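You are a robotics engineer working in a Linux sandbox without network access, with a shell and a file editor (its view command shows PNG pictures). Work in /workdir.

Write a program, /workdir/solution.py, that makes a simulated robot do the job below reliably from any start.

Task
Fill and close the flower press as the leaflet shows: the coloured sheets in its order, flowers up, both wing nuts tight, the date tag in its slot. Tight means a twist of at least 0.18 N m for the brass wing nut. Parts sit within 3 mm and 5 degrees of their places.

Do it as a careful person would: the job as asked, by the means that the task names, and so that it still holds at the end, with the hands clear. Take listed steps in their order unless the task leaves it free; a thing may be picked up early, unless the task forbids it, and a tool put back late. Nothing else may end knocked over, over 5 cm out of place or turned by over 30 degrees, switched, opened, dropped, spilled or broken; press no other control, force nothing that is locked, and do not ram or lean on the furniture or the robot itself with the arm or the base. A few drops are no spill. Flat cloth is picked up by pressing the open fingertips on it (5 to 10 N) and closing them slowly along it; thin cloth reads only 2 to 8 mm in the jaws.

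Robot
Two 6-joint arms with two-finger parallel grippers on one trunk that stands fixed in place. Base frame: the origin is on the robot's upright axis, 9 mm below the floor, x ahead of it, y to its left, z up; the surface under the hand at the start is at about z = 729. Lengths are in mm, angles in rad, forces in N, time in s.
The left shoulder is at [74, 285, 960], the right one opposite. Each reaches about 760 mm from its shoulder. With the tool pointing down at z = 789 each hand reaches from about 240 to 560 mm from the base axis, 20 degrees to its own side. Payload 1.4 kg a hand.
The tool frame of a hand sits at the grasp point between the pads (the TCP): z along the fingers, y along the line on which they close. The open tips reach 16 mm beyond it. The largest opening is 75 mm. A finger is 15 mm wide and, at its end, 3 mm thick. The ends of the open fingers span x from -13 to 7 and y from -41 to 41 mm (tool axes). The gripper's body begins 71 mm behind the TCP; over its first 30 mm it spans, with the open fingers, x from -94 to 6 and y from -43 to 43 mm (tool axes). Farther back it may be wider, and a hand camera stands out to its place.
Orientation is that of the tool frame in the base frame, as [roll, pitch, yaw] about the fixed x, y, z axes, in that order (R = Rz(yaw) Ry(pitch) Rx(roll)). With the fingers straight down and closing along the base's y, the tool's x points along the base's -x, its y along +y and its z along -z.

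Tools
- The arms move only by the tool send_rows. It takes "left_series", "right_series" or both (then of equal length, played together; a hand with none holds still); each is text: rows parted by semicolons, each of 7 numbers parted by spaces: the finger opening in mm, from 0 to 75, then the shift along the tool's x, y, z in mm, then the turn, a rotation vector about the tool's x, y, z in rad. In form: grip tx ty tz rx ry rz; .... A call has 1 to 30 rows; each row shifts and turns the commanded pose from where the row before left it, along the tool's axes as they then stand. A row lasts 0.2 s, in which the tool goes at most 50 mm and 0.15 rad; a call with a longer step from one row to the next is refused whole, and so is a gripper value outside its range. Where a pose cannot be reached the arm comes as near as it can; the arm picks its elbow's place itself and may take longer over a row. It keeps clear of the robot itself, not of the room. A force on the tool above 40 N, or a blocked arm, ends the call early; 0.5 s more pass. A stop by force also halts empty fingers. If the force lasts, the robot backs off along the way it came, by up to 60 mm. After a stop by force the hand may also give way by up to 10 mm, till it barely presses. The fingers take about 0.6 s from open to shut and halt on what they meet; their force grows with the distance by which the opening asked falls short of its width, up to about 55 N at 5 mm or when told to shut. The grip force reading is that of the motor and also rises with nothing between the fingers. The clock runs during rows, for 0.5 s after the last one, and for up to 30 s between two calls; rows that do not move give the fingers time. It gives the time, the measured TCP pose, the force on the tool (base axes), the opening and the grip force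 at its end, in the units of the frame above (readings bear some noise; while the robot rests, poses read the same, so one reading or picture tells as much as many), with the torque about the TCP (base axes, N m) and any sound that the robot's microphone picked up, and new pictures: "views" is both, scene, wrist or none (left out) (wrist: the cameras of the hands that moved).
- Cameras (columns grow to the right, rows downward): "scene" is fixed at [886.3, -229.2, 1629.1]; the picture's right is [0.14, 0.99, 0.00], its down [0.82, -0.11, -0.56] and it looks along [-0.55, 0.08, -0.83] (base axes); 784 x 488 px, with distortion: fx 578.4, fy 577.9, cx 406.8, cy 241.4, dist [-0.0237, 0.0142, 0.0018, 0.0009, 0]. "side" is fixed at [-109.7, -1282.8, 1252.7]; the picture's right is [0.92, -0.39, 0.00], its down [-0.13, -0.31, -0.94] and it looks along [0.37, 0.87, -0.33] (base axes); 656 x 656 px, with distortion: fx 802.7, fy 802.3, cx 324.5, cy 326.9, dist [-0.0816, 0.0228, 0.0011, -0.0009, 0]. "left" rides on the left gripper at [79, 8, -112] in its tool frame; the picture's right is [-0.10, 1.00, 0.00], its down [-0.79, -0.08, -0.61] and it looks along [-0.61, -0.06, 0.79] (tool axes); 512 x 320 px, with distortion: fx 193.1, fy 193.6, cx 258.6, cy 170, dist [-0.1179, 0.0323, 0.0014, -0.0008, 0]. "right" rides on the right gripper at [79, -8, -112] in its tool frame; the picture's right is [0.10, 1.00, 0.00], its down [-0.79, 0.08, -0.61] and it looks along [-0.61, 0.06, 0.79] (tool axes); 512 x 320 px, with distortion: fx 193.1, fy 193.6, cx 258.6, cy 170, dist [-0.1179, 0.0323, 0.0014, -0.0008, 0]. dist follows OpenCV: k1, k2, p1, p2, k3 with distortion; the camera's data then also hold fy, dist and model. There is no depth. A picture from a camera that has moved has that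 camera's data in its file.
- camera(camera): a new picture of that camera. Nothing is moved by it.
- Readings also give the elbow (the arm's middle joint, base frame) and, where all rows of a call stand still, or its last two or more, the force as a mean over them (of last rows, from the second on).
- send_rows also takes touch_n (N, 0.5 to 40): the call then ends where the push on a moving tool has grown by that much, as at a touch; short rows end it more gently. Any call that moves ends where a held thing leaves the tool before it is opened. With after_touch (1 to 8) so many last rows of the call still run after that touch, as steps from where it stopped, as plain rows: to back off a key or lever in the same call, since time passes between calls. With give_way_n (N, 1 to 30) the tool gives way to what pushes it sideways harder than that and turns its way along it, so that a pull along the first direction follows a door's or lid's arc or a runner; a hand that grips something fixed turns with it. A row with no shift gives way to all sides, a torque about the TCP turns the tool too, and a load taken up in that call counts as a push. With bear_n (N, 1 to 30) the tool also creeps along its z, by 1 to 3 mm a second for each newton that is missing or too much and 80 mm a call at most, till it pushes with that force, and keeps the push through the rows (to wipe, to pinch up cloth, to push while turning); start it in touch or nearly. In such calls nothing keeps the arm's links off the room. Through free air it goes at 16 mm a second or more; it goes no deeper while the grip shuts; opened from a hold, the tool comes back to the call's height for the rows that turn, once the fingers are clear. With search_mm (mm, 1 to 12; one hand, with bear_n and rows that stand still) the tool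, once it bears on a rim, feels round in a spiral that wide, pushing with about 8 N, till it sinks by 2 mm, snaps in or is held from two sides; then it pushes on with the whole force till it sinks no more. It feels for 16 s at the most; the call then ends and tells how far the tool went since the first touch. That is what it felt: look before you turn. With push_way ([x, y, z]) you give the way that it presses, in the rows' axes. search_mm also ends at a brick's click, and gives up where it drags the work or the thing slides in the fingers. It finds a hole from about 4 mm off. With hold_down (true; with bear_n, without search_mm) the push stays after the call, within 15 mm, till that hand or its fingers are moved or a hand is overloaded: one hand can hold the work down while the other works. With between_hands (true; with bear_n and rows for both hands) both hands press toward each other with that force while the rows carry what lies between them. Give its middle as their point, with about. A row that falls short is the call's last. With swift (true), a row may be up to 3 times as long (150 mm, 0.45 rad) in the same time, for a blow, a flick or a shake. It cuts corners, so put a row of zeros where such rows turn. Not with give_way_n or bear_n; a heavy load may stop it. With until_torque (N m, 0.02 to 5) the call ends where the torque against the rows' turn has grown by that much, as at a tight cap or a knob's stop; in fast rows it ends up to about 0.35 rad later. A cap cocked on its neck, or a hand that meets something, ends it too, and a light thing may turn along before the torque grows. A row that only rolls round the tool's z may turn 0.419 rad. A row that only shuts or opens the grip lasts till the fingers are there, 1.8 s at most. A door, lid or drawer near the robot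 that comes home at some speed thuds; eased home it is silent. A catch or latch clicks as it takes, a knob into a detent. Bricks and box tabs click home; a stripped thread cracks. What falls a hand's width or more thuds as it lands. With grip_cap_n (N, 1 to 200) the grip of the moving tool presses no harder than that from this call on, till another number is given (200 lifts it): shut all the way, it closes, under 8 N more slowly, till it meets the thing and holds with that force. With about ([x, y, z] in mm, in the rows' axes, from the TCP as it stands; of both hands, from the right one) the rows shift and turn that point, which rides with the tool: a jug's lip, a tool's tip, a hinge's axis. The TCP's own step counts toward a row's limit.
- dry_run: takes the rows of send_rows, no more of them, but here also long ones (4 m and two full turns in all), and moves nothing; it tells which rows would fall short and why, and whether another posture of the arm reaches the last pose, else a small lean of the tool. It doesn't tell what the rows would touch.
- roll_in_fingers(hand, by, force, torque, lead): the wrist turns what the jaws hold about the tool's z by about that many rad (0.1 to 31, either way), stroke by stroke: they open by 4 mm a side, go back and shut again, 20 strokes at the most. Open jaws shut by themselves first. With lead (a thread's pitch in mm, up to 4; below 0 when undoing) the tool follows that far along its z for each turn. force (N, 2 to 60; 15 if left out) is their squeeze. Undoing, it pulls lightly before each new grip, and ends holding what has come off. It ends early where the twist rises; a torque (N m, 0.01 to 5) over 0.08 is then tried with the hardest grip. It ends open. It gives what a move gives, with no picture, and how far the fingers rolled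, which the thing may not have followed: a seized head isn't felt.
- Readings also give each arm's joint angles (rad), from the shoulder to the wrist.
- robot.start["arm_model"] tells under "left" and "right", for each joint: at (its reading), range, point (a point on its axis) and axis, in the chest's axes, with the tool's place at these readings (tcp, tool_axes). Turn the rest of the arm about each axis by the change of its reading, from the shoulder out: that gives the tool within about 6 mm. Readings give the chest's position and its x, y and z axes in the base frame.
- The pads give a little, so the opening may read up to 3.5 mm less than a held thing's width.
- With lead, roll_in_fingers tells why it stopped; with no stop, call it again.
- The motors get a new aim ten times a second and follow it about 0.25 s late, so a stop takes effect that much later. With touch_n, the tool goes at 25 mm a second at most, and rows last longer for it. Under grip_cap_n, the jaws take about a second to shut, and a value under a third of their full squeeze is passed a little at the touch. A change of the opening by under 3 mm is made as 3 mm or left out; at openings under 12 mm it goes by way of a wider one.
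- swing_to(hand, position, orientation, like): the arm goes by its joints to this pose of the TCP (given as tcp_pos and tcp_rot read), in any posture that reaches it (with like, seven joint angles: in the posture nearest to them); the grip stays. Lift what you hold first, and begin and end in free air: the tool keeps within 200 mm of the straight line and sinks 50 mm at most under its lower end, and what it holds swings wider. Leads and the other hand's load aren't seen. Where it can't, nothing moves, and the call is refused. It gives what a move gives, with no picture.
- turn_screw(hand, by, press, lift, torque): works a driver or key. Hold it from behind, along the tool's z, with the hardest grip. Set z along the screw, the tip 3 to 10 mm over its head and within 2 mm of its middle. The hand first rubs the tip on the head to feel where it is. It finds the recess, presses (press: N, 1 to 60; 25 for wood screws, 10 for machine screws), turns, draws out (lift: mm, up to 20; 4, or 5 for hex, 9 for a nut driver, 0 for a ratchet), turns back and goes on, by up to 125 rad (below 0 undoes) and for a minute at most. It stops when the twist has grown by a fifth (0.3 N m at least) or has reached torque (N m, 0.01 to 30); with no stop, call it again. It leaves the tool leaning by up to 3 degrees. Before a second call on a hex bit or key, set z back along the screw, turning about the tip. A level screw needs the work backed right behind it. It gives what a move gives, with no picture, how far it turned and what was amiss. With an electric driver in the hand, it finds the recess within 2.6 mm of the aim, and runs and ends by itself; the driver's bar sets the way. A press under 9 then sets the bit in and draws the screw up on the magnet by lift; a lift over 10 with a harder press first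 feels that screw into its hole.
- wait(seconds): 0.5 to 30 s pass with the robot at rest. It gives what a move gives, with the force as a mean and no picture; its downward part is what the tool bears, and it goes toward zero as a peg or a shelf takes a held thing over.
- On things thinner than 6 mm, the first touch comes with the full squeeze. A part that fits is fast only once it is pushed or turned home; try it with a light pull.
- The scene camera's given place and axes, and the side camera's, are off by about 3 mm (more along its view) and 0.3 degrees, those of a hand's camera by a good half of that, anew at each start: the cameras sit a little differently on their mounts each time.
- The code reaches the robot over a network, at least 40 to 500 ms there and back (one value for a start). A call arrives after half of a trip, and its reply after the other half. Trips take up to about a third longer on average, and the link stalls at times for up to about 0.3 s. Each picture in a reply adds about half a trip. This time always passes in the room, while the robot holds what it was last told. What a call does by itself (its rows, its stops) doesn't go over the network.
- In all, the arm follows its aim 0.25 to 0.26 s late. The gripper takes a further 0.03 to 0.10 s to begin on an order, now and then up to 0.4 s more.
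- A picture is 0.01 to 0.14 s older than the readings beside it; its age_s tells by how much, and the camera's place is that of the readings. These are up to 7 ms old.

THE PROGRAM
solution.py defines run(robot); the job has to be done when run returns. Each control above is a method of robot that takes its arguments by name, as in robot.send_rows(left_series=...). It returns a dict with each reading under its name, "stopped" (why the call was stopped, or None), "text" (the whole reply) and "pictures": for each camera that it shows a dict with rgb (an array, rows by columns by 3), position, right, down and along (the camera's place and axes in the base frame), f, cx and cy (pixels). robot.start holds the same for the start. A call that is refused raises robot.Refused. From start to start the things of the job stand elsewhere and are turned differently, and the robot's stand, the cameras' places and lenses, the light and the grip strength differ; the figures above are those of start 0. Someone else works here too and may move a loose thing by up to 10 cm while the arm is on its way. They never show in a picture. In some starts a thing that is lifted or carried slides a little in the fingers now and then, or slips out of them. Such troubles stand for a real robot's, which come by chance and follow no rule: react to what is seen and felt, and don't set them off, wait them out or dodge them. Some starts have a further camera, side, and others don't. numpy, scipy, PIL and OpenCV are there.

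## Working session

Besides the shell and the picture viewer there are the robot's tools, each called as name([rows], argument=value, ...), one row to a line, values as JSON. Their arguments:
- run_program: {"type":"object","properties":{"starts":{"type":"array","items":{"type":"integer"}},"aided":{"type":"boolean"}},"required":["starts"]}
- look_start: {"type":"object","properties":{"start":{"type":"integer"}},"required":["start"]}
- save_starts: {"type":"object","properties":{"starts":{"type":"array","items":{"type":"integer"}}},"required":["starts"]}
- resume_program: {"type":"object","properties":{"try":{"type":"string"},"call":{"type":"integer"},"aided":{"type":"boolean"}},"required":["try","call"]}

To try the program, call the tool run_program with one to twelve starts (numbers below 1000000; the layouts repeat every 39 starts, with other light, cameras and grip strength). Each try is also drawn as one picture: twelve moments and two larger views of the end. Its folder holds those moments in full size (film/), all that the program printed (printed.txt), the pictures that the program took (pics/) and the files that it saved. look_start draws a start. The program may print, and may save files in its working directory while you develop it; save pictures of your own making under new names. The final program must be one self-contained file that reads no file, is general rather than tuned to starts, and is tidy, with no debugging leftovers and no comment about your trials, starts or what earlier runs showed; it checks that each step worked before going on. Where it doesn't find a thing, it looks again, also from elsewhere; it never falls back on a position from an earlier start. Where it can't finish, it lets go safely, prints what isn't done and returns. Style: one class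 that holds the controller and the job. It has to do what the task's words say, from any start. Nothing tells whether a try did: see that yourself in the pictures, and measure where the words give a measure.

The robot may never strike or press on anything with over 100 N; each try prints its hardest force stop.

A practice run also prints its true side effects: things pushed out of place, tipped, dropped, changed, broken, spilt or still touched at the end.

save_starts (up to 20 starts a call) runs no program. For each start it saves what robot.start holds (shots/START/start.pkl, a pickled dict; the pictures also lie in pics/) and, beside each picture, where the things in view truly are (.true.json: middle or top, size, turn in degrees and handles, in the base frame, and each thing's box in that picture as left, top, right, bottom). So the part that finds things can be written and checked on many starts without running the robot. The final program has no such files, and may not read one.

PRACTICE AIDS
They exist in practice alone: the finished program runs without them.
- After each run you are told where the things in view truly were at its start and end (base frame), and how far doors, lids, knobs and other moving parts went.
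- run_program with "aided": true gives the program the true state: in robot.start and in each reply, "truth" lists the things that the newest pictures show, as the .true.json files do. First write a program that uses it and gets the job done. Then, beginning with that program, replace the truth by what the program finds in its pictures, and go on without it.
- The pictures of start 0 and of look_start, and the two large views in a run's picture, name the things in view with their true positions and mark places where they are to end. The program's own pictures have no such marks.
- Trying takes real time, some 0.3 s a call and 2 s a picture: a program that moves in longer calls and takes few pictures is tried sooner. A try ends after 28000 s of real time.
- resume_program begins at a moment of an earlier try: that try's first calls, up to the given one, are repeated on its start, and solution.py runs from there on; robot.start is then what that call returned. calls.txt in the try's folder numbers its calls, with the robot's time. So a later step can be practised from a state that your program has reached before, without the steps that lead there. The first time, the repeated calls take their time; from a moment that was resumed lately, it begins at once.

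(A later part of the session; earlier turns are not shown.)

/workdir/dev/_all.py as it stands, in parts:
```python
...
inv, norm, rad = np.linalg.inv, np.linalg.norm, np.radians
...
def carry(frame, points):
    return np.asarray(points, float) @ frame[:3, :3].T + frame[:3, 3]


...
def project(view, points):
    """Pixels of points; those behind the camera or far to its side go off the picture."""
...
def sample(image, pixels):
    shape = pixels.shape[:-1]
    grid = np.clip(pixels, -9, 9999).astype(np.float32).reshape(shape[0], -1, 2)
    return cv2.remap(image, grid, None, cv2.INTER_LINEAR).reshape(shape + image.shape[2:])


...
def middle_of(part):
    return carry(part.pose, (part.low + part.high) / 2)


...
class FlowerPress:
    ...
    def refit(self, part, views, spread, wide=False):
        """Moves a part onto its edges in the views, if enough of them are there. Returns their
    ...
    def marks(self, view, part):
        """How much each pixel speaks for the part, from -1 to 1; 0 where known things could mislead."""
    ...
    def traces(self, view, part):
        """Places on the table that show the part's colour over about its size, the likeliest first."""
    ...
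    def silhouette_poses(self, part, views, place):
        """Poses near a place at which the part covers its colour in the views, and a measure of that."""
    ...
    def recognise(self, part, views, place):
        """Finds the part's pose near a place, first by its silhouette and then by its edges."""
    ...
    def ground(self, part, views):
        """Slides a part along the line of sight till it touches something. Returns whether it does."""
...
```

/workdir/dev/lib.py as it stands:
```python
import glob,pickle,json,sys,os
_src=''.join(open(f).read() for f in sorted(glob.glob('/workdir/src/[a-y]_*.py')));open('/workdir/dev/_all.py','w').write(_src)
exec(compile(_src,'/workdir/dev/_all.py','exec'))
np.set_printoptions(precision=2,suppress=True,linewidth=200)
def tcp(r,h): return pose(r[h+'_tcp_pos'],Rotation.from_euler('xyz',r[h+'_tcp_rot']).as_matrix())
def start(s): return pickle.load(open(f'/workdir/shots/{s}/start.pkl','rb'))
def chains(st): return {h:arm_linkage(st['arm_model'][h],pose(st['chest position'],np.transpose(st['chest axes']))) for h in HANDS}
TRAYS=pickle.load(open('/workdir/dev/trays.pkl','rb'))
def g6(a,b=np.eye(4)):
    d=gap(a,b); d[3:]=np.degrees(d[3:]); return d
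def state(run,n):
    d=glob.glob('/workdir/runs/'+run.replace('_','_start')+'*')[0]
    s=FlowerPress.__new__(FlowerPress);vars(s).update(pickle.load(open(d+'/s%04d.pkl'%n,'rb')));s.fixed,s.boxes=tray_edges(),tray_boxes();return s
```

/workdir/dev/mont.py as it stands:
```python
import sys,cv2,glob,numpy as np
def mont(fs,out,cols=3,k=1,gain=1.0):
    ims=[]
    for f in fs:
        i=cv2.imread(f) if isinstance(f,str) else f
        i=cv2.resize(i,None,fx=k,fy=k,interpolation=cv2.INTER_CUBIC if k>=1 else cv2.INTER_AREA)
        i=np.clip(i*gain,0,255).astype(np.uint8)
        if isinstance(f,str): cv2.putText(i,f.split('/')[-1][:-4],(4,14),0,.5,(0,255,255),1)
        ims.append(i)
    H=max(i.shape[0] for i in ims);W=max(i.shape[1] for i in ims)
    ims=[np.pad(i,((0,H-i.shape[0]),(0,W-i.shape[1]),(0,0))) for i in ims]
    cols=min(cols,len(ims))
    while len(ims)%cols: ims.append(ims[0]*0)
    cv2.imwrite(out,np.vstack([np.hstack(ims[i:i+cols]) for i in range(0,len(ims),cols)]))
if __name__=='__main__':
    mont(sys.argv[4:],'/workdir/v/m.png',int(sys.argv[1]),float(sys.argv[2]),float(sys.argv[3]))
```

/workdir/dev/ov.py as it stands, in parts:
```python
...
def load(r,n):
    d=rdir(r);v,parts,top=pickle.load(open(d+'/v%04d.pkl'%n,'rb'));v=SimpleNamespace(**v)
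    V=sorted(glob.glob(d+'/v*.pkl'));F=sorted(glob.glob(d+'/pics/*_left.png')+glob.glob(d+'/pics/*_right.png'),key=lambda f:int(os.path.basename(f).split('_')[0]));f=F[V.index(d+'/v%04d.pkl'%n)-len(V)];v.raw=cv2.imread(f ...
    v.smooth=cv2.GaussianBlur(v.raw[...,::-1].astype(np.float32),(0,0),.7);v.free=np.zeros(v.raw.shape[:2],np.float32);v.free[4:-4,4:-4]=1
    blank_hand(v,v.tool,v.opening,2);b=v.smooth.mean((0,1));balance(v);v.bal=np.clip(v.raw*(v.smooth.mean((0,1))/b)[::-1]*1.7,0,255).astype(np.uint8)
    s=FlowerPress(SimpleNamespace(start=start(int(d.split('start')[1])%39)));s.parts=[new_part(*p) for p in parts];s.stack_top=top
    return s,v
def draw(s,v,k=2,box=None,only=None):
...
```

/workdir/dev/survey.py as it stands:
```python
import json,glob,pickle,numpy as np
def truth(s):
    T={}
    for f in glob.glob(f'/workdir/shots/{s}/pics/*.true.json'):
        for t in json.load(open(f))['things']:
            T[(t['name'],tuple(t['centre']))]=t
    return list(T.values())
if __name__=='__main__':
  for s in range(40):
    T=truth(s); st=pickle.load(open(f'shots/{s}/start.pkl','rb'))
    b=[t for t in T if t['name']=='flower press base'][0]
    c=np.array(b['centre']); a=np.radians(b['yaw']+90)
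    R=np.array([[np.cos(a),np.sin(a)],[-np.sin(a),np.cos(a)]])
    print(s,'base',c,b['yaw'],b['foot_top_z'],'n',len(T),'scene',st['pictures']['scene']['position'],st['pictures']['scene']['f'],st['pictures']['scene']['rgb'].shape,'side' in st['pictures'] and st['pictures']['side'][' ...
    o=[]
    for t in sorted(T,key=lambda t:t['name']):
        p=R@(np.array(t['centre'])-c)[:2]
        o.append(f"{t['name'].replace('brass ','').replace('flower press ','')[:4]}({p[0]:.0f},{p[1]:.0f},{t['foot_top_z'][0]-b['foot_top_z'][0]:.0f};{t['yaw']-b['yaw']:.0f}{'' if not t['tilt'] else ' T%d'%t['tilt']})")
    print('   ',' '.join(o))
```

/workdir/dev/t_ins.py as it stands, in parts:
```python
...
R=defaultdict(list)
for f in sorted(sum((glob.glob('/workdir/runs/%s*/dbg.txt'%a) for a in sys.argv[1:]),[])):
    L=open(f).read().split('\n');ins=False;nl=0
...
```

View /workdir/v/m.png

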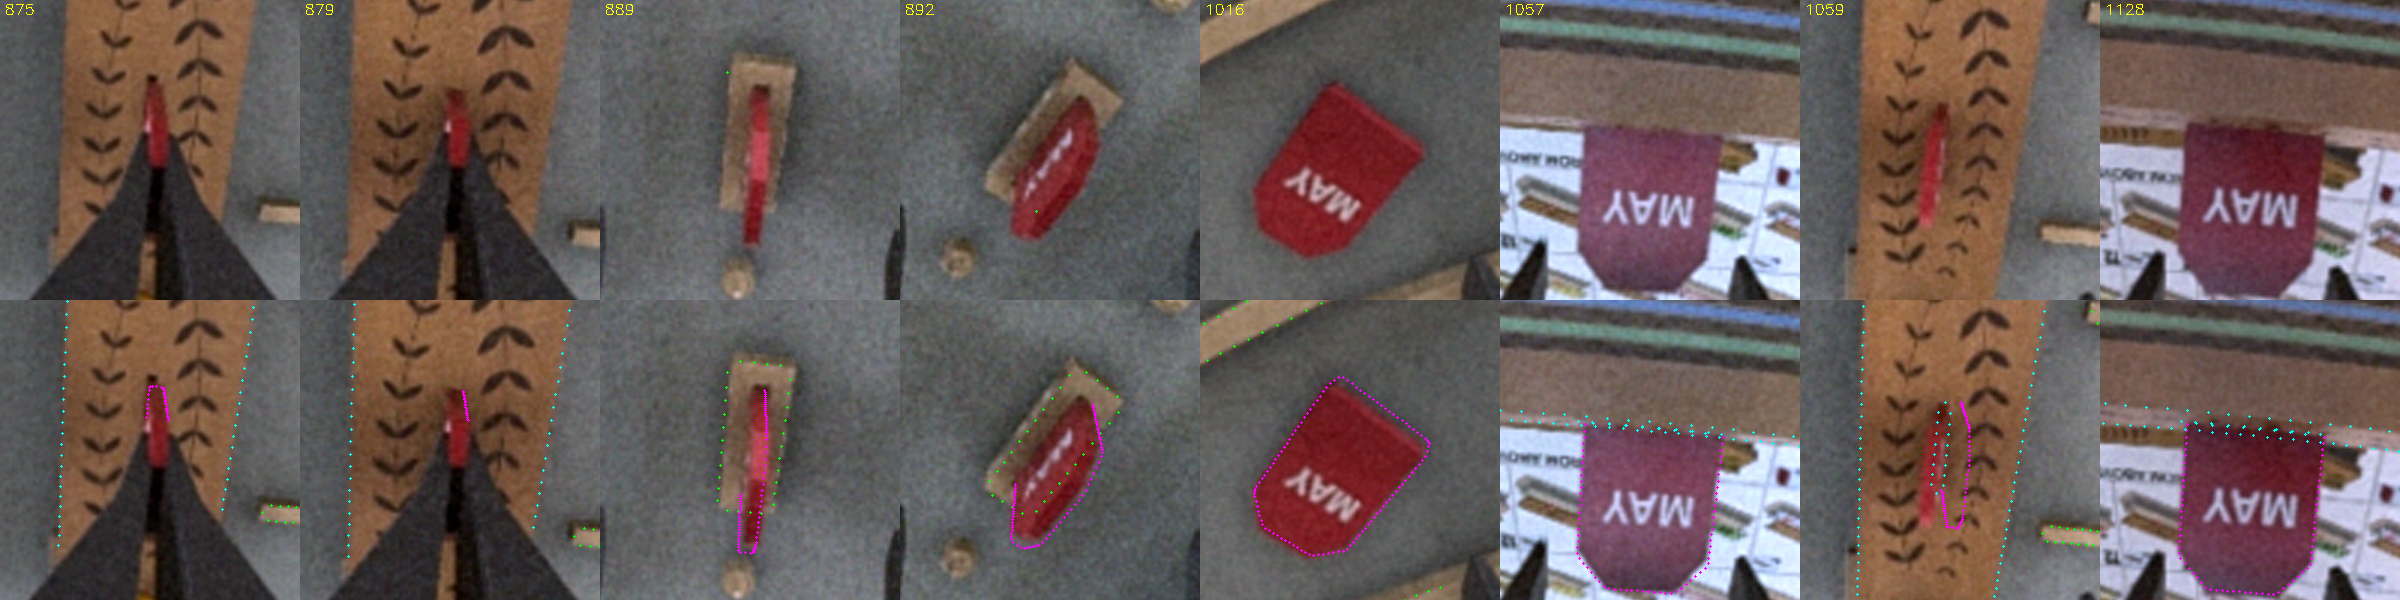

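```bash
cd /workdir; cat src/b_vision.py
```

```text
# ---------------------------------------------------------------- pictures and edges

# Pictures are balanced so that the tray is of this grey; colours are given relative to it.
GREY = 60.0
COLOURS = {"wood": (1.53, 1.11, 0.8), "pale": (1.58, 1.29, 1.03), "yellow": (1.67, 1.48, 0.9),
           "green": (1.28, 1.51, 1.2), "pink": (1.76, 1.22, 1.51), "blue": (1.23, 1.42, 1.85),
           "red": (0.87, 0.32, 0.31), "brass": (1.02, 0.77, 0.31), "light": (1.5, 1.5, 1.5), "dark": (0.3, 0.3, 0.3)}


def view_of(picture):
    rgb = np.asarray(picture["rgb"], np.float32)
    free = np.zeros(rgb.shape[:2], np.float32)
    free[4:-4, 4:-4] = 1
    axes = np.transpose([picture["right"], picture["down"], picture["along"]])
    return SimpleNamespace(
        smooth=cv2.GaussianBlur(rgb, (0, 0), 0.7), free=free,
        pose=pose(picture["position"], Rotation.from_matrix(axes).as_matrix()),
        focal=np.array([picture["f"], picture.get("fy", picture["f"])]),
        centre=np.array([picture["cx"], picture["cy"]]),
        lens=np.array(picture.get("dist", np.zeros(5)), float))


def project(view, points):
    """Pixels of points; those behind the camera or far to its side go off the picture."""
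    local = (np.asarray(points, float) - view.pose[:3, 3]) @ view.pose[:3, :3]
    depth = np.maximum(local[..., 2], np.hypot(local[..., 0], local[..., 1]) / 2.6 + 1e-6)
    x, y = local[..., 0] / depth, local[..., 1] / depth
    k1, k2, p1, p2, k3 = view.lens
    r = x * x + y * y
    gain = 1 + r * (k1 + r * (k2 + r * k3))
    return np.stack([x * gain + 2 * p1 * x * y + p2 * (r + 2 * x * x),
                     y * gain + p1 * (r + 2 * y * y) + 2 * p2 * x * y], -1) * view.focal + view.centre


def on_level(view, pixels, z):
    """Where the rays through these pixels meet the level z."""
    matrix = np.array([[view.focal[0], 0, view.centre[0]], [0, view.focal[1], view.centre[1]], [0, 0, 1]])
    plain = cv2.undistortPointsIter(np.reshape(pixels, (-1, 1, 2)).astype(float), matrix, view.lens,
                                    None, None, (cv2.TERM_CRITERIA_COUNT, 20, 0))[:, 0]
    rays = np.c_[plain, np.ones(len(plain))] @ view.pose[:3, :3].T
    return view.pose[:3, 3] + rays * (z - view.pose[2, 3]) / np.minimum(rays[:, 2:], -1e-3)


def sample(image, pixels):
    shape = pixels.shape[:-1]
    grid = np.clip(pixels, -9, 9999).astype(np.float32).reshape(shape[0], -1, 2)
    return cv2.remap(image, grid, None, cv2.INTER_LINEAR).reshape(shape + image.shape[2:])


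def hue_distance(colours, wanted):
    return norm((colours + 2) / (colours.sum(-1, keepdims=True) + 6) - wanted / wanted.sum(-1, keepdims=True), axis=-1)


def edge_line(points, colour, side=0.0, face=(0, 0, 1), step=4.0, trim=1.5):
    """Samples along the rim of a face, which lies to the left of the line. A row holds the place,
    the tangent, the outward way, the colour and the height of the wall under the rim."""
    points, rows = np.asarray(points, float), []
    for a, b in zip(points[:-1], points[1:]):
        length = norm(b - a)
        along = (b - a) / length
        count = max(1, int((length - 2 * trim) / step + 0.437))
        for s in trim + (np.arange(count) + 0.5) / count * (length - 2 * trim):
            rows.append(np.r_[a + along * s, along, np.cross(along, face), COLOURS[colour], side])
    return np.array(rows)


def level_line(points, z, colour, side=0.0, **spacing):
    return edge_line([(x, y, z) for x, y in points], colour, side, **spacing)


def rectangle(x0, x1, y0, y1):
    return [(x1, y0), (x1, y1), (x0, y1), (x0, y0), (x1, y0)]


def circle(radius, count, x=0.0, y=0.0):
    angles = np.linspace(0, 2 * np.pi, count + 1)
    return np.c_[np.cos(angles), np.sin(angles)] * radius / np.cos(np.pi / count) + (x, y)


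def carry_edges(frame, edges):
    out = edges.copy()
    out[:, :9] = (edges[:, :9].reshape(-1, 3) @ frame[:3, :3].T).reshape(-1, 9)
    out[:, :3] += frame[:3, 3]
    return out


def outline(view, frame, pieces, colour):
    """Edge samples along the outline of convex bodies as this camera sees them."""
    corners = [carry(frame, piece) for piece in pieces]
    pixels = [project(view, points).astype(np.float32) for points in corners]
    orders = [cv2.convexHull(p, clockwise=True, returnPoints=False)[:, 0] for p in pixels]
    toward = view.pose[:3, 3] - frame[:3, 3]
    lines = []
    for k, order in enumerate(orders):
        edges = edge_line(corners[k][np.r_[order, order[0]]], colour, face=toward / norm(toward), step=1.5, trim=0)
        others = [pixels[j][orders[j]] for j in range(len(pieces)) if j != k]
        lines.append(edges[[all(cv2.pointPolygonTest(hull, tuple(beside), True) < -0.5 for hull in others)
                            for beside in project(view, edges[:, :3] + edges[:, 6:9])]])
    return np.vstack(lines)


def window(view, marks, place, size):
    """A small picture of the marks around a place, and the view that goes with it."""
    scale = 36 * ((place - view.pose[:3, 3]) @ view.pose[:3, 2]) / (size * view.focal[0])
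    offset = 32 - scale * project(view, place)
    zoomed = SimpleNamespace(pose=view.pose, lens=view.lens, focal=view.focal * scale, centre=view.centre * scale + offset)
    return zoomed, cv2.warpAffine(marks, np.c_[np.eye(2) * scale, offset], (64, 64))


def covered(view, marks, frame, pieces):
    """The sum of the marks under the silhouette of convex bodies."""
    mask = np.zeros(marks.shape, np.uint8)
    for piece in pieces:
        corners = np.clip(project(view, carry(frame, piece)) * 16, -1e5, 1e5).astype(np.int32)
        cv2.fillConvexPoly(mask, cv2.convexHull(corners), 1, shift=4)
    return (marks * mask).sum()


def hidden_by(eye, points, frame, low, high):
    """Which points a box hides from the eye."""
    start = carry(inv(frame), eye)
    ray = carry(inv(frame), points) - start + 1e-9
    a, b = (low - start) / ray, (high - start) / ray
    enter, leave = np.minimum(a, b).max(1), np.maximum(a, b).min(1)
    return (enter < leave) & (enter < 1) & (leave > 0)


def edge_pixels(view, edges):
    """Pixels and outward normals of edge samples, how far each is to be trusted, and its flow: the
    pixels that it goes along its normal for each mm along x, y and z."""
    pixels = project(view, edges[:, :3])
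    slope = np.stack([project(view, edges[:, :3] + 0.01 * axis) - pixels for axis in np.eye(3)], 2) * 100
    along = np.einsum("nij,nj->ni", slope, edges[:, 3:6])
    length = norm(along, axis=1) + 1e-9
    normals = along[:, ::-1] * (1, -1) / length[:, None]
    normals *= np.sign(np.einsum("ni,nij,nj->n", normals, slope, edges[:, 6:9]))[:, None]
    flow = np.einsum("ni,nij->nj", normals, slope)
    wall = np.clip(-flow[:, 2] * edges[:, 12], 0, 3)
    trust = (sample(view.free, pixels) > 0.99) * np.minimum(length, 1) / (1 + wall ** 2)
    return pixels, normals, trust, flow


def edge_slopes(view, edges, pixels, normals, offsets):
    """How sharply each sample's colour ends, at offsets half a pixel apart along its normal."""
    offsets = np.r_[offsets[0] - 0.5, offsets, offsets[-1] + 0.5]
    line = pixels[:, None] + offsets[:, None] * normals[:, None]
    across = (normals[:, ::-1] * (1, -1))[:, None]
    colours = sum(sample(view.smooth, line + k * across) for k in (-1.2, 0, 1.2)) / 3
    change, wanted = colours[:, :-2] - colours[:, 2:], edges[:, None, 9:12]
    fading = (change * (wanted - 0.9)).sum(2) / norm(wanted - 0.9, axis=2)
    hue = hue_distance(colours, wanted)
    paling = (hue[:, 2:] - hue[:, :-2]) * colours[:, 1:-1].sum(2)
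    # Shiny brass is bright or dark by turns, but always yellower than what lies behind it.
    on_dark = np.clip((45 - colours[:, -1:].mean(2)) / 15, 0, 1)
    brass = np.maximum(change @ (0.1, 0.6, -1) + on_dark * (change @ (0.5, 0.2, 0)), np.minimum(-change.mean(2), paling))
    return np.select([(wanted == COLOURS[name]).all(2) for name in ("brass", "red")], [brass, change @ (1.5, -2, 0)],
                     np.minimum(norm(change, axis=2), 2 * np.maximum(fading, paling)))


def edge_offsets(view, edges, pixels, normals, reach):
    """The offset and the strength (0 to 1) of the best edge near each sample."""
    offsets = np.arange(-reach - 0.5, reach + 0.51, 0.5)
    slopes = edge_slopes(view, edges, pixels, normals, offsets)
    before, here, after = slopes[:, :-2], slopes[:, 1:-1], slopes[:, 2:]
    score = here * ((here >= before) & (here > after)) * np.exp(-0.5 * (offsets[1:-1] / reach) ** 2)
    best = np.arange(len(edges)), score.argmax(1)
    bend = np.minimum(before[best] - 2 * here[best] + after[best], -1e-6)
    fine = np.clip(0.25 * (before[best] - after[best]) / bend, -0.5, 0.5)
    return offsets[best[1] + 1] + fine, np.clip((score[best] - 2) / 6, 0, 1)


def about(pivot, step):
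    """The motion that turns about a pivot and shifts."""
    return pose(np.add(pivot, step[:3]), step[3:6]) @ pose(np.negative(pivot))


def fit_edges(sights, pivot, spread, reaches=(6, 4, 2.5, 2, 2), start=np.zeros(6)):
    """Moves edges rigidly onto what (view, edges) pairs show. spread holds the standard deviations,
    or the covariance, of the shift and of the turn about the pivot."""
    spread = np.asarray(spread, float)
    prior = np.eye(7) / 0.1 ** 2
    prior[:6, :6] = inv(spread) if spread.ndim == 2 else np.diag(spread ** -2)
    state = np.r_[start, 0.0]  # The last entry is how far blur swells all outlines, in pixels.
    for reach in reaches:
        motion, parts = about(pivot, state), []
        for view, edges in sights:
            if len(edges):
                edges = carry_edges(motion, edges)
                pixels, normals, trust, flow = edge_pixels(view, edges)
                offset, strength = edge_offsets(view, edges, pixels + state[6] * normals, normals, reach)
                lever = edges[:, :3] - pivot - state[:3]
                parts.append(np.c_[flow, np.cross(lever, flow), np.ones(len(flow)), offset, strength, trust])
        rows = np.vstack(parts + [np.zeros((1, 10))])
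        jacobian, (offset, strength, trust) = rows[:, :7], rows[:, 7:].T
        step = np.zeros(7)
        for k in range(8):
            width = max(0.8, 0.6 * reach * 0.8 ** k)
            weight = trust * strength / (1 + ((offset - jacobian @ step) / width) ** 2) ** 2
            weight /= max(0.5, reach / 4) ** 2
            information = jacobian.T @ (jacobian * weight[:, None])
            step = np.linalg.solve(information + prior, jacobian.T @ (weight * offset) - prior @ state)
        state = state + step
    found = (trust * (strength > 0.1) * (abs(offset - jacobian @ step) < 1)).sum()
    return SimpleNamespace(step=state[:6], motion=about(pivot, state), found=found, seen=trust.sum(),
                           share=found / max(trust.sum(), 1e-6), swell=state[6],
                           covariance=inv(information + prior)[:6, :6])


def best_start(sights, pivot, steps, reach):
    """Of some small steps, the one that lays the edges best onto the picture's."""
    score = np.zeros(len(steps))
    offsets = np.arange(-reach, reach + 0.1, 0.5)
    for view, edges in sights:
        pixels, normals, trust, flow = edge_pixels(view, edges)
        use = np.flatnonzero(trust > 0)
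        use = use[::len(use) // 400 + 1]
        if len(use):
            slopes = np.clip(edge_slopes(view, edges[use], pixels[use], normals[use], offsets) - 2, 0, 8)
            slopes = cv2.GaussianBlur(slopes, (21, 1), 4)
            slopes[:, [0, -1]] = 0
            jacobian = np.c_[flow[use], np.cross(edges[use, :3] - pivot, flow[use])]
            index = np.clip(2 * (jacobian @ steps.T + reach) + 0.5, 0, len(offsets) - 1).astype(int)
            score += np.take_along_axis(slopes, index, 1).sum(0)
    return steps[score.argmax()]
```

```bash
cd /workdir/dev; cat t_rec.py; cat ov.py; sed -n 1,135p ../src/c_kit.py; grep '^105[79]\|^1062' ../runs/031_start127/dbg.txt | cut -c1-140
```

```text
from ov import *
import re,time
from survey import truth
def cases(pat='*'):
    out=[]
    for f in sorted(glob.glob('/workdir/runs/%s/dbg.txt'%pat)):
        r=f.split('/')[-2].replace('start','');L=open(f).read().split('\n');looks=[];tr=[]
        for l in L:
            if '=====' in l and '016_39' not in r: break
            if '=====' in l: break
            if '  look ' in l: looks.append(int(l.split()[0]))
            if 'recognise' in l and ' nut ' in l:
                out.append((r,looks[-2:],'True' in l))
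    return out
def prep(r,ns):
    V=[]
    for n in ns:
        s,v=load(r,n);V.append(v)
    part=next(p for p in s.parts if p.kind=='nut' and p.state=='lost')
    s.tray=TRAYS[int(r.split('_')[1])%39]
    aim=np.mean([carry(v.tool,(10,0,45)) for v in V],0)
    T=[t for v in V for t in s.traces(v,part)]
    place=min(T,key=lambda t:norm((t-aim)[:2])) if T else aim
    return s,V,part,place
if __name__=='__main__':
    ims=[];C=[c for p in sys.argv[1:] for c in cases(p) if c[1][1]<int(os.environ.get('MAXN',100))]
    for r,ns,was in C:
        s,V,part,place=prep(r,ns);M=[s.marks(v,part) for v in V];t=time.time();ok=s.recognise(part,V,place)
        T=min((t for t in truth(int(r.split('_')[1])%39) if 'nut' in t['name']),key=lambda t:norm((carry(inv(s.tray),t['centre'])-place)[:2]))
        W=[window(v,m,place,norm(part.high-part.low)) for v,m in zip(V,M)];sc=[covered(*w,part.pose,part.pieces) for w in W];po=[np.maximum(w[1],0).sum() for w in W]
        print(r,ns,int(was),int(ok),middle_of(part)-carry(inv(s.tray),T['centre']),np.round(sc),np.round(po),'T',T['tilt'],'tilt %.0f'%np.degrees(tilt_of(part.pose)),'%.2f %.1fs'%(part.fit.share,time.time()-t))
        for v,m,n in zip(V,M,ns) if os.environ.get("PIC") else ():
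            c=project(v,place);a=draw(s,v,3,(*c,28),[part] if ok else []);b=v.bal;v.bal=np.repeat(((m+1)*127).astype(np.uint8)[...,None],3,2);fx=s.fixed;s.fixed=fx[:1];mm=draw(s,v,3,(*c,28),[]);s.fixed=fx
            cv2.putText(a,'%s:%d'%(r,n),(2,10),0,.35,(0,255,0) if ok else (0,0,255),1);ims+=[a,mm]
    ims and mont(ims,'/workdir/v/m.png',8)
from lib import *
from mont import mont
def rdir(r): return glob.glob('/workdir/runs/%s*'%r)[0] if '_' not in r else glob.glob('/workdir/runs/%s_start%s'%tuple(r.split('_')))[0]
def load(r,n):
    d=rdir(r);v,parts,top=pickle.load(open(d+'/v%04d.pkl'%n,'rb'));v=SimpleNamespace(**v)
    V=sorted(glob.glob(d+'/v*.pkl'));F=sorted(glob.glob(d+'/pics/*_left.png')+glob.glob(d+'/pics/*_right.png'),key=lambda f:int(os.path.basename(f).split('_')[0]));f=F[V.index(d+'/v%04d.pkl'%n)-len(V)];v.raw=cv2.imread(f)
    v.smooth=cv2.GaussianBlur(v.raw[...,::-1].astype(np.float32),(0,0),.7);v.free=np.zeros(v.raw.shape[:2],np.float32);v.free[4:-4,4:-4]=1
    blank_hand(v,v.tool,v.opening,2);b=v.smooth.mean((0,1));balance(v);v.bal=np.clip(v.raw*(v.smooth.mean((0,1))/b)[::-1]*1.7,0,255).astype(np.uint8)
    s=FlowerPress(SimpleNamespace(start=start(int(d.split('start')[1])%39)));s.parts=[new_part(*p) for p in parts];s.stack_top=top
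    return s,v
def draw(s,v,k=2,box=None,only=None):
    im=cv2.resize(v.bal,None,fx=k,fy=k,interpolation=cv2.INTER_CUBIC)
    E=[(s.in_view(v,s.fixed),(0,255,0))]+[(s.edges_of(v,p),(255,255,0) if p.state in('loose','placed') else (255,0,255)) for p in s.parts if (only is None or any(p is q for q in only)) and not(p.state=='lost' and not p.pose[:3,3].any())]
    for e,c in E:
        if len(e):
            px=project(v,e[:,:3])
            for p in px[sample(v.free,px)>.99]: cv2.circle(im,tuple(((p+.5)*k).astype(int).tolist()),1,c,-1)
    if box: x,y,r=box;im=np.pad(im,((r*k,r*k),(r*k,r*k),(0,0)))[int(y)*k:(int(y)+2*r)*k,int(x)*k:(int(x)+2*r)*k]
    return im.copy()
if __name__=='__main__':
    a=sys.argv[1:];z=a[1].startswith('z');ims=[]
    for n in map(int,a[1+z:]):
        s,v=load(a[0],n);r=int(a[1][1:]) if z else 0
        im=draw(s,v,max(1,150//r),(*project(v,carry(v.tool,(0,0,12))),r)) if z else draw(s,v,2 if len(a)<3 else 1)
        cv2.putText(im,str(n),(4,14),0,.5,(0,255,255),1);ims.append(im)
    mont(ims,'/workdir/v/m.png',4 if z else 2)


# ---------------------------------------------------------------- shapes of the kit and the hand

RAIL_TOP, BASE_TOP, STUD_TOP, STUD_Y, TABLE = 10.0, 14.0, 74.3, 78.0, -9.0
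TABLE_NEAR, TRAY_NEAR, TRAY_FAR = -210.0, -178.0, 201.0
RACK_X, RACK_Y, PEG_X = (-123.0, -33.0, 57.0, 147.0), 245.0, -113.0
THREAD_START, THREAD_PITCH, SLOT_DEPTH = 62.5, 1.0, 9.0
TAG_HOLDER = np.array([(PEG_X - 9, -24, 0), (PEG_X + 9, 24, 9.9)])
SIZES = {"spacer": (52, 180, 4), "sheet": (52, 180, 1.8), "top": (60, 200, 12), "base": (60, 200, BASE_TOP),
         "washer": (22, 22, 3), "nut": (13, 31, 15), "tag": (4, 34, 50)}
PLATES = ("spacer", "sheet", "top")
SHEET_COLOURS = ("yellow", "green", "pink", "blue")
PLATE_COLOURS = ("wood",) + SHEET_COLOURS


def part_edges(kind, colour):
    z = SIZES[kind][2]
    if kind in ("spacer", "sheet"):
        end = np.array([(26, -90), (26, 90), (3.5, 90), (3.5, 74.5), (-3.5, 74.5), (-3.5, 90), (-26, 90)])
        return np.vstack([level_line(side * end, z + 0.6, colour, z) for side in (1, -1)])
    if kind == "top":
        holes = [level_line(circle(3.4, 10, 0, y)[::-1], z, colour, trim=0) for y in (STUD_Y, -STUD_Y)]
        return np.vstack(holes + [level_line(rectangle(-30, 30, -100, 100), z, colour, z, trim=7),
                                  level_line(rectangle(-2.3, 2.3, -17.3, 17.3)[::-1], z, colour)])
    if kind == "base":
        return np.vstack([level_line([(30 * s, -66 * s), (30 * s, 66 * s)], z, colour, z) for s in (1, -1)])
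    return np.zeros((0, 13))


def part_pieces(kind):
    """A part as the corners of convex bodies."""
    turned = lambda *rings: np.array([(x, y, z) for radius, z in rings for x, y in circle(radius, 24)[1:]])
    upright = lambda shape, half: np.array([(x, y, z) for y, z in shape for x in (-half, half)])
    if kind == "nut":
        wing = np.array([(6, 0.3), (12, 4.4), (15.2, 8.7), (15.1, 12.8), (13.4, 15), (10, 15), (6.9, 11.4), (4.8, 7.2)])
        return [turned((6.05, 0), (5.35, 7.9)), upright(wing, 1), upright(wing * (-1, 1), 1)]
    if kind == "washer":
        return [turned((10.9, 0), (10.9, 3))]
    if kind == "tag":
        return [upright([(side * y, z) for y, z in ((15.5, 0), (17, 4), (17, 42), (9, 50)) for side in (1, -1)], 2)]
    x, y, z = SIZES[kind]
    return [box_points((-x / 2, -y / 2, 0), (x / 2, y / 2, z), 500)]


def new_part(kind, colour, frame, state="loose"):
    """A part's origin is the middle of its underside. It is loose, held, placed or lost."""
    half, pieces = np.array(SIZES[kind]) * (0.5, 0.5, 0), part_pieces(kind)
    low, high = -half, half + (0, 0, SIZES[kind][2])
    skin = box_points(low, high, 5) if kind in PLATES else np.vstack(
        [piece * k + piece.mean(0) * (1 - k) for piece in pieces for k in (1, 0.5)])
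    return SimpleNamespace(
        kind=kind, colour=colour, name=f"{colour} sheet" if kind == "sheet" else kind, pose=frame, state=state,
        edges=part_edges(kind, colour), pieces=pieces, skin=skin, low=low, high=high, relaid=False, mishaps=0)


def middle_of(part):
    return carry(part.pose, (part.low + part.high) / 2)


def corners_of(part, frame=None):
    return carry(part.pose if frame is None else frame, np.vstack(part.pieces))


def ends_off(part, frame):
    """How far the two ends that must fit, over the studs or into the slot, are from a pose."""
    ends = np.outer((1, -1), (0, STUD_Y if part.kind in PLATES else 17 if part.kind == "tag" else 0, 0))
    return carry(part.pose, ends) - carry(frame, ends)


def tray_boxes():
    """The table, the tray and what is fixed to it, as the low and high corners of boxes."""
    boxes = [((TABLE_NEAR, -900, -60), (900, 900, TABLE)), ((TRAY_NEAR - 1.5, -360, -20), (TRAY_FAR + 1.5, 360, 0)), TAG_HOLDER]
    halves = [((TRAY_NEAR, 348, 0), (TRAY_FAR, 360, 16)), ((-38.3, 70.5, 0), (38.3, 108.3, 8)),
              ((-118, 50, 0), (-108, 60, 9)), ((-3, STUD_Y - 3, 0), (3, STUD_Y + 3, STUD_TOP))]
    halves += [((near, y - 4, 0), (far, y + 4, RAIL_TOP))
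               for near, far, y in ((57, 198, 50), (-160, 184, RACK_Y - 50), (-160, 184, RACK_Y + 50))]
    return np.sort(np.vstack([boxes, halves, np.multiply(halves, (1, -1, 1))]), axis=1)


def box_distance(points, low, high):
    """The distance of points from a box, below zero inside it."""
    beyond = np.maximum(low - points, points - high)
    return norm(np.maximum(beyond, 0), axis=-1) + np.minimum(beyond.max(-1), 0)


def tray_edges():
    """What is fixed to the tray: its rims, the rails, the cradle of the press, the tag's holder."""
    lines = [level_line(rectangle(-122, -104, -24, 24), 10, "pale", 10),
             level_line([(TRAY_NEAR, 340), (TRAY_NEAR, -340)], 0, "light", 9, step=5),
             level_line([(TRAY_FAR, -340), (TRAY_FAR, 340)], 0, "light", 9, step=5)]
    cradle = np.array([(31, 70.5), (38.3, 70.5), (38.3, 108.3), (-38.3, 108.3), (-38.3, 70.5), (-31, 70.5)])
    for side in (1, -1):
        lines.append(level_line(side * cradle, 8, "pale", 8))
        lines.append(level_line(side * np.array([(-165, 348), (165, 348)]), 16, "pink", 16, step=6))
        lines.append(level_line(side * np.array([(165, 360), (-165, 360)]), 16, "pink", 16, step=6))
        for near, far, y in ((-160, 184, -RACK_Y), (57, 195, 0), (-160, 184, RACK_Y)):
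            y += 50 * side
            lines.append(level_line(rectangle(near, far, y - 4, y + 4), RAIL_TOP, "pale", 10))
    return np.vstack(lines)


FINGER_Z = (15, 8, 0, -10, -20, -30, -40, -50)
FINGER_THICKNESS = (1.9, 3.4, 4.85, 6.45, 9.95, 14.2, 18.3, 22.3)
FINGER_BACK = (-4.2, -10.6, -17.4, -24, -32, -48, -63, -82)
FINGER_FRONT, FINGER_TIP = 8.2, 16.0


def finger_edges(opening):
    """The fingers' outline as their own camera sees it (tool frame)."""
    lines = []
    for side in (1, -1):
        outer = [(FINGER_FRONT, side * (opening / 2 + t), z) for z, t in zip(FINGER_Z, FINGER_THICKNESS)]
        inner = [(x, side * (opening / 2 + 0.14), z) for z, x in zip(FINGER_Z[:4], FINGER_BACK)]
        lines.append(edge_line(outer, "dark", face=(-side, 0, 0), step=2, trim=0))
        if opening > 20:
            lines.append(edge_line(inner, "dark", face=(0, -1, 0), step=4, trim=0))
    return np.vstack(lines)


def finger_points(opening, side):
    """Corners of one finger (tool frame)."""
    rows = zip((FINGER_TIP,) + FINGER_Z[1:] + (-66,), FINGER_THICKNESS + (23,), FINGER_BACK + (-94,))
    return np.array([(x, side * (opening / 2 + y), z) for z, thickness, back in rows
                     for x in (7.2, back) for y in (0, thickness)])


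def box_points(low, high, step):
    axes = [np.linspace(a, b, int(np.ceil((b - a) / step)) + 1) for a, b in zip(low, high)]
    return np.stack(np.meshgrid(*axes, indexing="ij"), -1).reshape(-1, 3)


@lru_cache
def hand_points(opening):
    """Points all over a hand (tool frame), and the room that each of them should have."""
1057 t2332  look r [-10.6 1.2 94.9 0.8 69.6 -0.6] n142 0.80 inn [1.5 -0.2 -0.8] o48.0 F [1.9 0.3 -2.8] tz-0.02
1057 t2332    refit tag [-0.1 1.5 43.2 0.6 0.4 -9.6] n60 0.86 step [0.0 1.3 -1.0 0.6 0.4 -10.9]
1057 t2332 seated False [3.1 1.8 44.4 0.1 1.4 1.3]
1059 t2338  look r [-3.6 -11.0 155.8 -90.0 0.4 -1.0] n290 0.95 inn [-1.2 -0.4 0.2] o75.0 F [-1.9 -0.1 0.0] tz-0.03
1059 t2338    refit tag [0.0 0.0 44.2 0.0 0.0 1.3] n8 0.22 step [-0.0 -0.0 0.1 0.0 0.1 4.7]
1059 t2338 seated False [3.1 1.8 44.4 0.1 1.4 1.3]
1062 t2346  look r [-7.1 -13.7 154.2 59.8 25.1 -0.3] n274 0.94 inn [-0.5 -0.7 0.3] o75.0 F [0.4 0.2 1.9] tz-0.03
1062 t2346    refit tag [0.0 0.0 44.2 0.0 0.0 1.3] n18 0.36 step [-0.6 0.4 1.4 -1.1 -2.1 -10.4]
1062 t2346 seated False [3.1 1.8 44.4 0.1 1.4 1.3]
1062 t2346 ===== tag
1062 t2346 find tag
```

```bash
cd /workdir/dev; cat > t_find.py <<'E'
# t_find.py RUNPAT kind: re-run every logged recognise of that kind offline
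from ov import *
import time
def cases(pat,kind):
    for f in sorted(glob.glob('/workdir/runs/%s*/dbg.txt'%pat.replace('_','_start'))):
        r=f.split('/')[-2].replace('start','');looks=[];last=None
        for l in open(f):
            if '  look ' in l: looks.append(int(l.split()[0]))
            if 'recognise' in l and kind in l:
                n=3 if last==looks[-3:-1] else 2;last=looks[-n:] if n==2 else None
                yield r,looks[-n:],l.split('recognise')[1].strip()
def prep(r,ns,kind):
    V=[]
    for n in ns: s,v=load(r,n);V.append(v)
    part=[p for p in s.parts if p.kind==kind and p.state=='lost'][0]
    s.tray=TRAYS[int(r.split('_')[1])%39]
    aim=np.mean([carry(v.tool,(10,0,45)) for v in V],0)
    T=[t for v in V for t in s.traces(v,part)]
    return s,V,part,min(T,key=lambda t:norm((t-aim)[:2])) if T else aim
if __name__=='__main__':
  for pat in sys.argv[2:]:
    for r,ns,was in cases(pat,sys.argv[1]):
        s,V,part,place=prep(r,ns,sys.argv[1]);t=time.time();ok=s.recognise(part,V,place)
        print(r,ns[-1],len(ns),was[:44],'|',ok,g6(part.pose).round(1) if ok else place.round(),'%.2f %.0fs'%(part.fit.share,time.time()-t))
E
cat > x.py <<'E'
from t_find import *
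s,V,part,place=prep('031_127',[1013,1016],'tag');print(place)
F,score=s.silhouette_poses(part,V,place)
for f in F:
    part.pose=f;g=s.ground(part,V);a=[s.refit(part,V,np.r_[3,3,.7,.2,.2,.2]) for _ in range(2)];print(middle_of(part),f[2,:3],score(f),g,a,part.fit.share,s.ground(part,V),score(part.pose))
E
python3 x.py; python3 t_find.py tag 02 03
```

```text
[ -79.99 -247.24    4.6 ]
[ -79.17 -243.45    4.27] [0. 0. 1.] 79.897415 False [0, 0] 0.24227534389773825 False 79.897415
[ -77.59 -244.42   -0.86] [-0.84 -0.48  0.24] 120.07128 False [0, 0] 0.535570225125866 False 120.07128
[ -77.27 -244.17    2.57] [-0.95 -0.22  0.23] 126.93323 False [np.float64(0.6987616676900908), np.float64(0.696130267808482)] 0.696130267808482 True 106.96318
[ -77.27 -244.18    2.57] [0.93 0.36 0.09] 121.36943 True [np.float64(0.6960596269774124), np.float64(0.7055235557756225)] 0.7055235557756225 True 107.46318
[ -76.46 -244.49   -1.1 ] [-0.91 -0.27  0.32] 126.54863 False [0, 0] 0.5945384855365756 False 126.54863
[ -77.3  -244.19    2.59] [-0.95 -0.32  0.02] 123.112465 True [np.float64(0.6860553917777095), np.float64(0.6971066720506489)] 0.6971066720506489 True 108.40319
[ -80.09 -249.08   -4.03] [0. 0. 1.] 74.18069 False [0, 0] 0.21022257964618132 False 74.18069
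[ -77.45 -245.07   -1.75] [-0.96 -0.22  0.16] 126.422874 False [0, 0] 0.5881041991455738 False 126.422874
[ -77.36 -244.33   -1.2 ] [-0.91 -0.39  0.13] 125.40319 False [0, 0] 0.535884742186009 False 125.40319
[ -77.26 -244.16    2.59] [0.98 0.14 0.13] 124.32026 False [np.float64(0.6998518547092769), np.float64(0.7008536664481708)] 0.7008536664481708 True 110.36675
[ -77.3  -244.17    2.62] [-0.89  0.43 -0.16] 131.25406 False [np.float64(0.8933534001094326), np.float64(0.9479090145457753)] 0.9479090145457753 True 118.78459
[ -77.3  -244.17    2.6 ] [-0.97  0.24 -0.05] 139.49474 True [np.float64(0.9291072941129908), np.float64(0.9526444867709869)] 0.9526444867709869 True 118.78459
024_50 802 2 False tag [-110.0 -4.8 7.1 -1.6 -4.3 1.3] ti | True [-112.1    0.    48.3   -1.9 -177.2    0.2] 0.77 1s
024_50 804 3 True tag [-113.6 0.1 -0.8 -0.5 1.6 -0.1] til | True [-114.3   -0.    -0.8   -0.7    2.5   -1.1] 0.70 2s
024_50 861 2 True tag [-118.0 2.0 16.1 1.5 106.9 -2.3] ti | True [-117.9    2.    17.     1.7  107.6   -2.4] 0.69 2sTraceback (most recent call last):
  File "/workdir/dev/t_find.py", line 23, in <module>
    s,V,part,place=prep(r,ns,sys.argv[1]);t=time.time();ok=s.recognise(part,V,place)
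                   ~~~~^^^^^^^^^^^^^^^^^^
  File "/workdir/dev/t_find.py", line 15, in prep
    part=[p for p in s.parts if p.kind==kind and p.state=='lost'][0]
         ~~~~~~~~~~~~~~~~~~~~~~~~~~~~~~~~~~~~~~~~~~~~~~~~~~~~~~~~^^^
IndexError: list index out of range
```

```bash
cd /workdir/dev; sed -n 135,274p ../src/c_kit.py; cat > x.py <<'E'
from t_find import *
ims=[];M=[]
for r,n in [('031_127',k) for k in (889,892,1013,1016,1057,1067,1104)]+[('024_50',802)]:
    s,v=load(r,n);s.tray=TRAYS[10];p=s.parts[1];m=s.marks(v,p);c=project(v,middle_of(p))
    s.fixed=s.fixed[:1];ims.append(draw(s,v,2,(*c,45),[]));v.bal=np.repeat(((m+1)*127).astype(np.uint8)[...,None],3,2);M.append(draw(s,v,2,(*c,45),[]))
    print(sample(v.smooth,project(v,carry(p.pose,[(0,0,18)])))/60)
mont(ims+M,'/workdir/v/m.png',8)
E
python3 x.py
```

```text
    """Points all over a hand (tool frame), and the room that each of them should have."""
    points = [box_points((-94, -46, -101), (8, 46, -71), 6), box_points((-80, -38, -240), (-5, 38, -101), 20),
              box_points((0, -12, -132), (74, 12, -112), 8), box_points((70, -22, -138), (102, 22, -104), 6)]
    for z in np.r_[FINGER_TIP:0:-2, 0:-66:-5]:
        thickness, back = (np.interp(-z, np.negative(FINGER_Z + (-56,)), sizes)
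                           for sizes in (FINGER_THICKNESS + (23,), FINGER_BACK + (-94,)))
        finger = box_points((back, opening / 2, z), (7, opening / 2 + thickness, z), 2.5 if z > 0 else 5)
        points += [finger, finger * (1, -1, 1)]
    points = np.vstack(points)
    return points, 0.3 + 0.05 * (FINGER_TIP - points[:, 2]).clip(0, 130)


def grip_pose(point, yaw, pitch, lean, under):
    """The tool pose whose pads are centred on a point, with their lowest corner so far under it."""
    pad = np.array([(7, -14), (7, FINGER_TIP), (-3.5, FINGER_TIP), (-17.4, 0)])
    heights = -pad @ (np.sin(pitch), np.cos(pitch))
    first = heights.argmin()
    ends = [[np.interp(heights[first] + under, heights[first::way] + 1e-6 * np.arange(len(pad[first::way])), c)
             for c in pad[first::way].T] for way in (1, -1)]
    x, z = np.mean(ends, 0)
    return hand_down(point, yaw, pitch, lean) @ pose((-x, 0, -z))


def hull_of(view, points):
    return cv2.convexHull(np.clip(project(view, points), -2000, 2000).round().astype(np.int32))


def blank(view, points, margin=3):
    """Marks what a convex body covers as not to be looked at."""
    hull = hull_of(view, points)
    cv2.fillConvexPoly(view.free, hull, 0)
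    if margin:
        cv2.polylines(view.free, [hull], True, 0, 2 * margin)


def blank_hand(view, tool, opening, margin=3):
    for side in (1, -1):
        corners = carry(tool, finger_points(opening, side))
        for first in range(0, len(corners) - 4, 4):
            blank(view, corners[first:first + 8], margin)
    blank(view, carry(tool, box_points((-94, -62, -105), (8, 62, -66), 40)), margin)


def bare_tray():
    points = box_points((-170, -340, 0), (195, 340, 0), 7)
    x, y = points[:, 0], abs(points[:, 1])
    return points[((y > 115) & (y < 148)) | ((x < -48) & (y < 148)) | (x < -160) | (x > 185)]


def balance(view, points=bare_tray(), grey=None):
    """Scales the colours so that the bare tray, where it is seen most steeply, is of the standard
    grey. Returns the colour that it had; the given one stands in if too little tray is in view."""
    pixels = project(view, points[np.argsort(norm(points - view.pose[:3, 3], axis=1))])
    colours = sample(view.smooth, pixels)[sample(view.free, pixels) > 0.99]
    if len(colours) > (25 if grey is None else 250):
        grey = np.median(colours[:max(250, len(colours) // 2)], 0)
    elif grey is None:
        grey = np.median(view.smooth, (0, 1))
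    view.smooth = view.smooth * (GREY / np.maximum(grey, 3)).astype(np.float32)
    return grey


def likeness(rgb, colour, least=0.55):
    """How much each pixel is of a colour's hue and at least about as vivid, from 0 to 1."""
    tint = lambda colours: (colours + 1) / (colours.sum(-1, keepdims=True) + 3) - 1 / 3
    seen, wanted = tint(rgb), tint(np.float32(COLOURS[colour]) * GREY)
    vivid = np.maximum(seen @ wanted / (wanted @ wanted), 0)
    off = norm(seen - vivid[..., None] * wanted, axis=-1) / (0.013 + 0.06 * vivid * norm(wanted))
    return np.exp(-0.5 * off ** 2) * np.clip(4 * (vivid - least), 0, 1)


def brassiness(rgb):
    """Likeness to brass without the halo that it has on a dark ground, and with holes and glints."""
    yellow = rgb @ np.float32((0.45, 0.55, -1))
    rim = np.clip(0.55 * cv2.dilate(yellow, np.ones((5, 5))), 5, 18)
    brass = cv2.dilate(likeness(rgb, "brass"), np.ones((3, 3))) * np.clip((yellow - rim) / 4 + 0.5, 0, 1)
    return np.maximum(brass, cv2.morphologyEx(brass, cv2.MORPH_CLOSE, np.ones((11, 11))) * binary_fill_holes(brass > 0.3))


def plan_of(view, low, high, z, step):
    """The picture as seen from straight above, on the level z: colours, what is in view, places."""
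    x, y = np.meshgrid(np.arange(low[0], high[0], step), np.arange(low[1], high[1], step), indexing="ij")
    places = np.stack([x, y, np.full(x.shape, z)], -1)
    pixels = project(view, places)
    return sample(view.smooth, pixels), sample(view.free, pixels) > 0.99, places


def rack_places():
    """Where the kit's flat parts are laid out: (kind, pose)."""
    places = [(kind, x, y) for x in RACK_X for kind, y in (("spacer", RACK_Y), ("sheet", -RACK_Y))]
    return [(kind, flat(x, y, RAIL_TOP)) for kind, x, y in places + [("spacer", 85, 0), ("top", 167, 0)]]


def colour_on(view, frame, z):
    """How much a plate at this pose looks like wood and like each of the sheets."""
    pixels = project(view, carry(frame, box_points((-20, -70, z), (20, 70, z), 5)))
    colours, free = sample(view.smooth, pixels), sample(view.free, pixels)
    return np.array([(likeness(colours, name) * free).mean() for name in PLATE_COLOURS])


def name_plates(views):
    """The plates on the racks, with each sheet's colour as the views show it."""
    sheets = [frame for kind, frame in rack_places() if kind == "sheet"]
    votes = np.array([sum(colour_on(view, frame, 3)[1:] for view in views) for frame in sheets])
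    order = max(permutations(range(4)), key=lambda order: votes[range(4), order].sum())
    return [new_part("sheet", SHEET_COLOURS[k], frame) for k, frame in zip(order, sheets)] + [
        new_part(kind, "wood", frame) for kind, frame in rack_places() if kind != "sheet"]


def find_tray(picture, level):
    """The tray's pose in the base frame from one fixed camera, and how many edges bear it out."""
    view, step = view_of(picture), 5.0
    colours, free, places = plan_of(view, (-100, -750), (950, 700), level + RAIL_TOP, step)
    middle = free & (abs(places[..., 0] - 450) < 250) & (abs(places[..., 1]) < 400)
    if middle.sum() < 100:
        return None, 0
    grey = np.median(colours[middle] / (colours[middle].mean(1, keepdims=True) + 1), 0)
    colours = colours * (GREY / grey / np.median(colours[middle])).astype(np.float32)
    tint = norm(colours - colours.mean(2, keepdims=True), axis=2) + 0.3 * colours.mean(2)
    blur = lambda image: cv2.GaussianBlur(image.astype(np.float32), (0, 0), 5)
    tint = np.clip(tint - blur(tint * free) / (blur(free) + 1e-3), -8, 8) * free
    plates = rack_places() + [("base", flat(0, 0, 0))]
    guesses = []
    for yaw in rad(np.arange(-30, 31, 2)):
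        pattern = np.zeros((121, 161), np.float32)
        for kind, frame in plates:
            corners = np.array(SIZES[kind]) / 2 * [(1, 1, 0), (1, -1, 0), (-1, -1, 0), (-1, 1, 0)]
            corners = carry(flat(0, 0, 0, yaw) @ frame, corners)[:, 1::-1] / step + (80, 60)
            cv2.fillConvexPoly(pattern, corners.round().astype(np.int32), 1)
        score = cv2.matchTemplate(tint.astype(np.float32), pattern - blur(pattern), cv2.TM_CCORR)
        row, column = np.unravel_index(score.argmax(), score.shape)
        guesses.append((score.max(), flat(*places[row + 60, column + 80, :2], level, yaw)))
    tray = max(guesses, key=lambda guess: guess[0])[1]
    view.pose = inv(tray) @ view.pose
    balance(view)
    edges = [carry_edges(frame, part_edges(kind, PLATE_COLOURS[colour_on(view, frame, 3).argmax()]))
             for kind, frame in plates]
    fit = fit_edges([(view, np.vstack(edges + [tray_edges()]))], np.zeros(3),
                    (15, 15, 15, 1e-4, 1e-4, 0.05), (6, 6, 4, 2.5, 2, 2))
    return tray @ fit.motion, fit.found * (fit.share > 0.4)
[[1.63 0.85 0.89]]
[[1.5  1.09 1.22]]
[[1.19 0.3  0.35]]
[[1.13 0.25 0.3 ]]
[[1.2  0.66 0.87]]
[[0.96 0.62 0.38]]
[[1.31 0.84 0.9 ]]
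[[1.18 0.6  0.55]]
```

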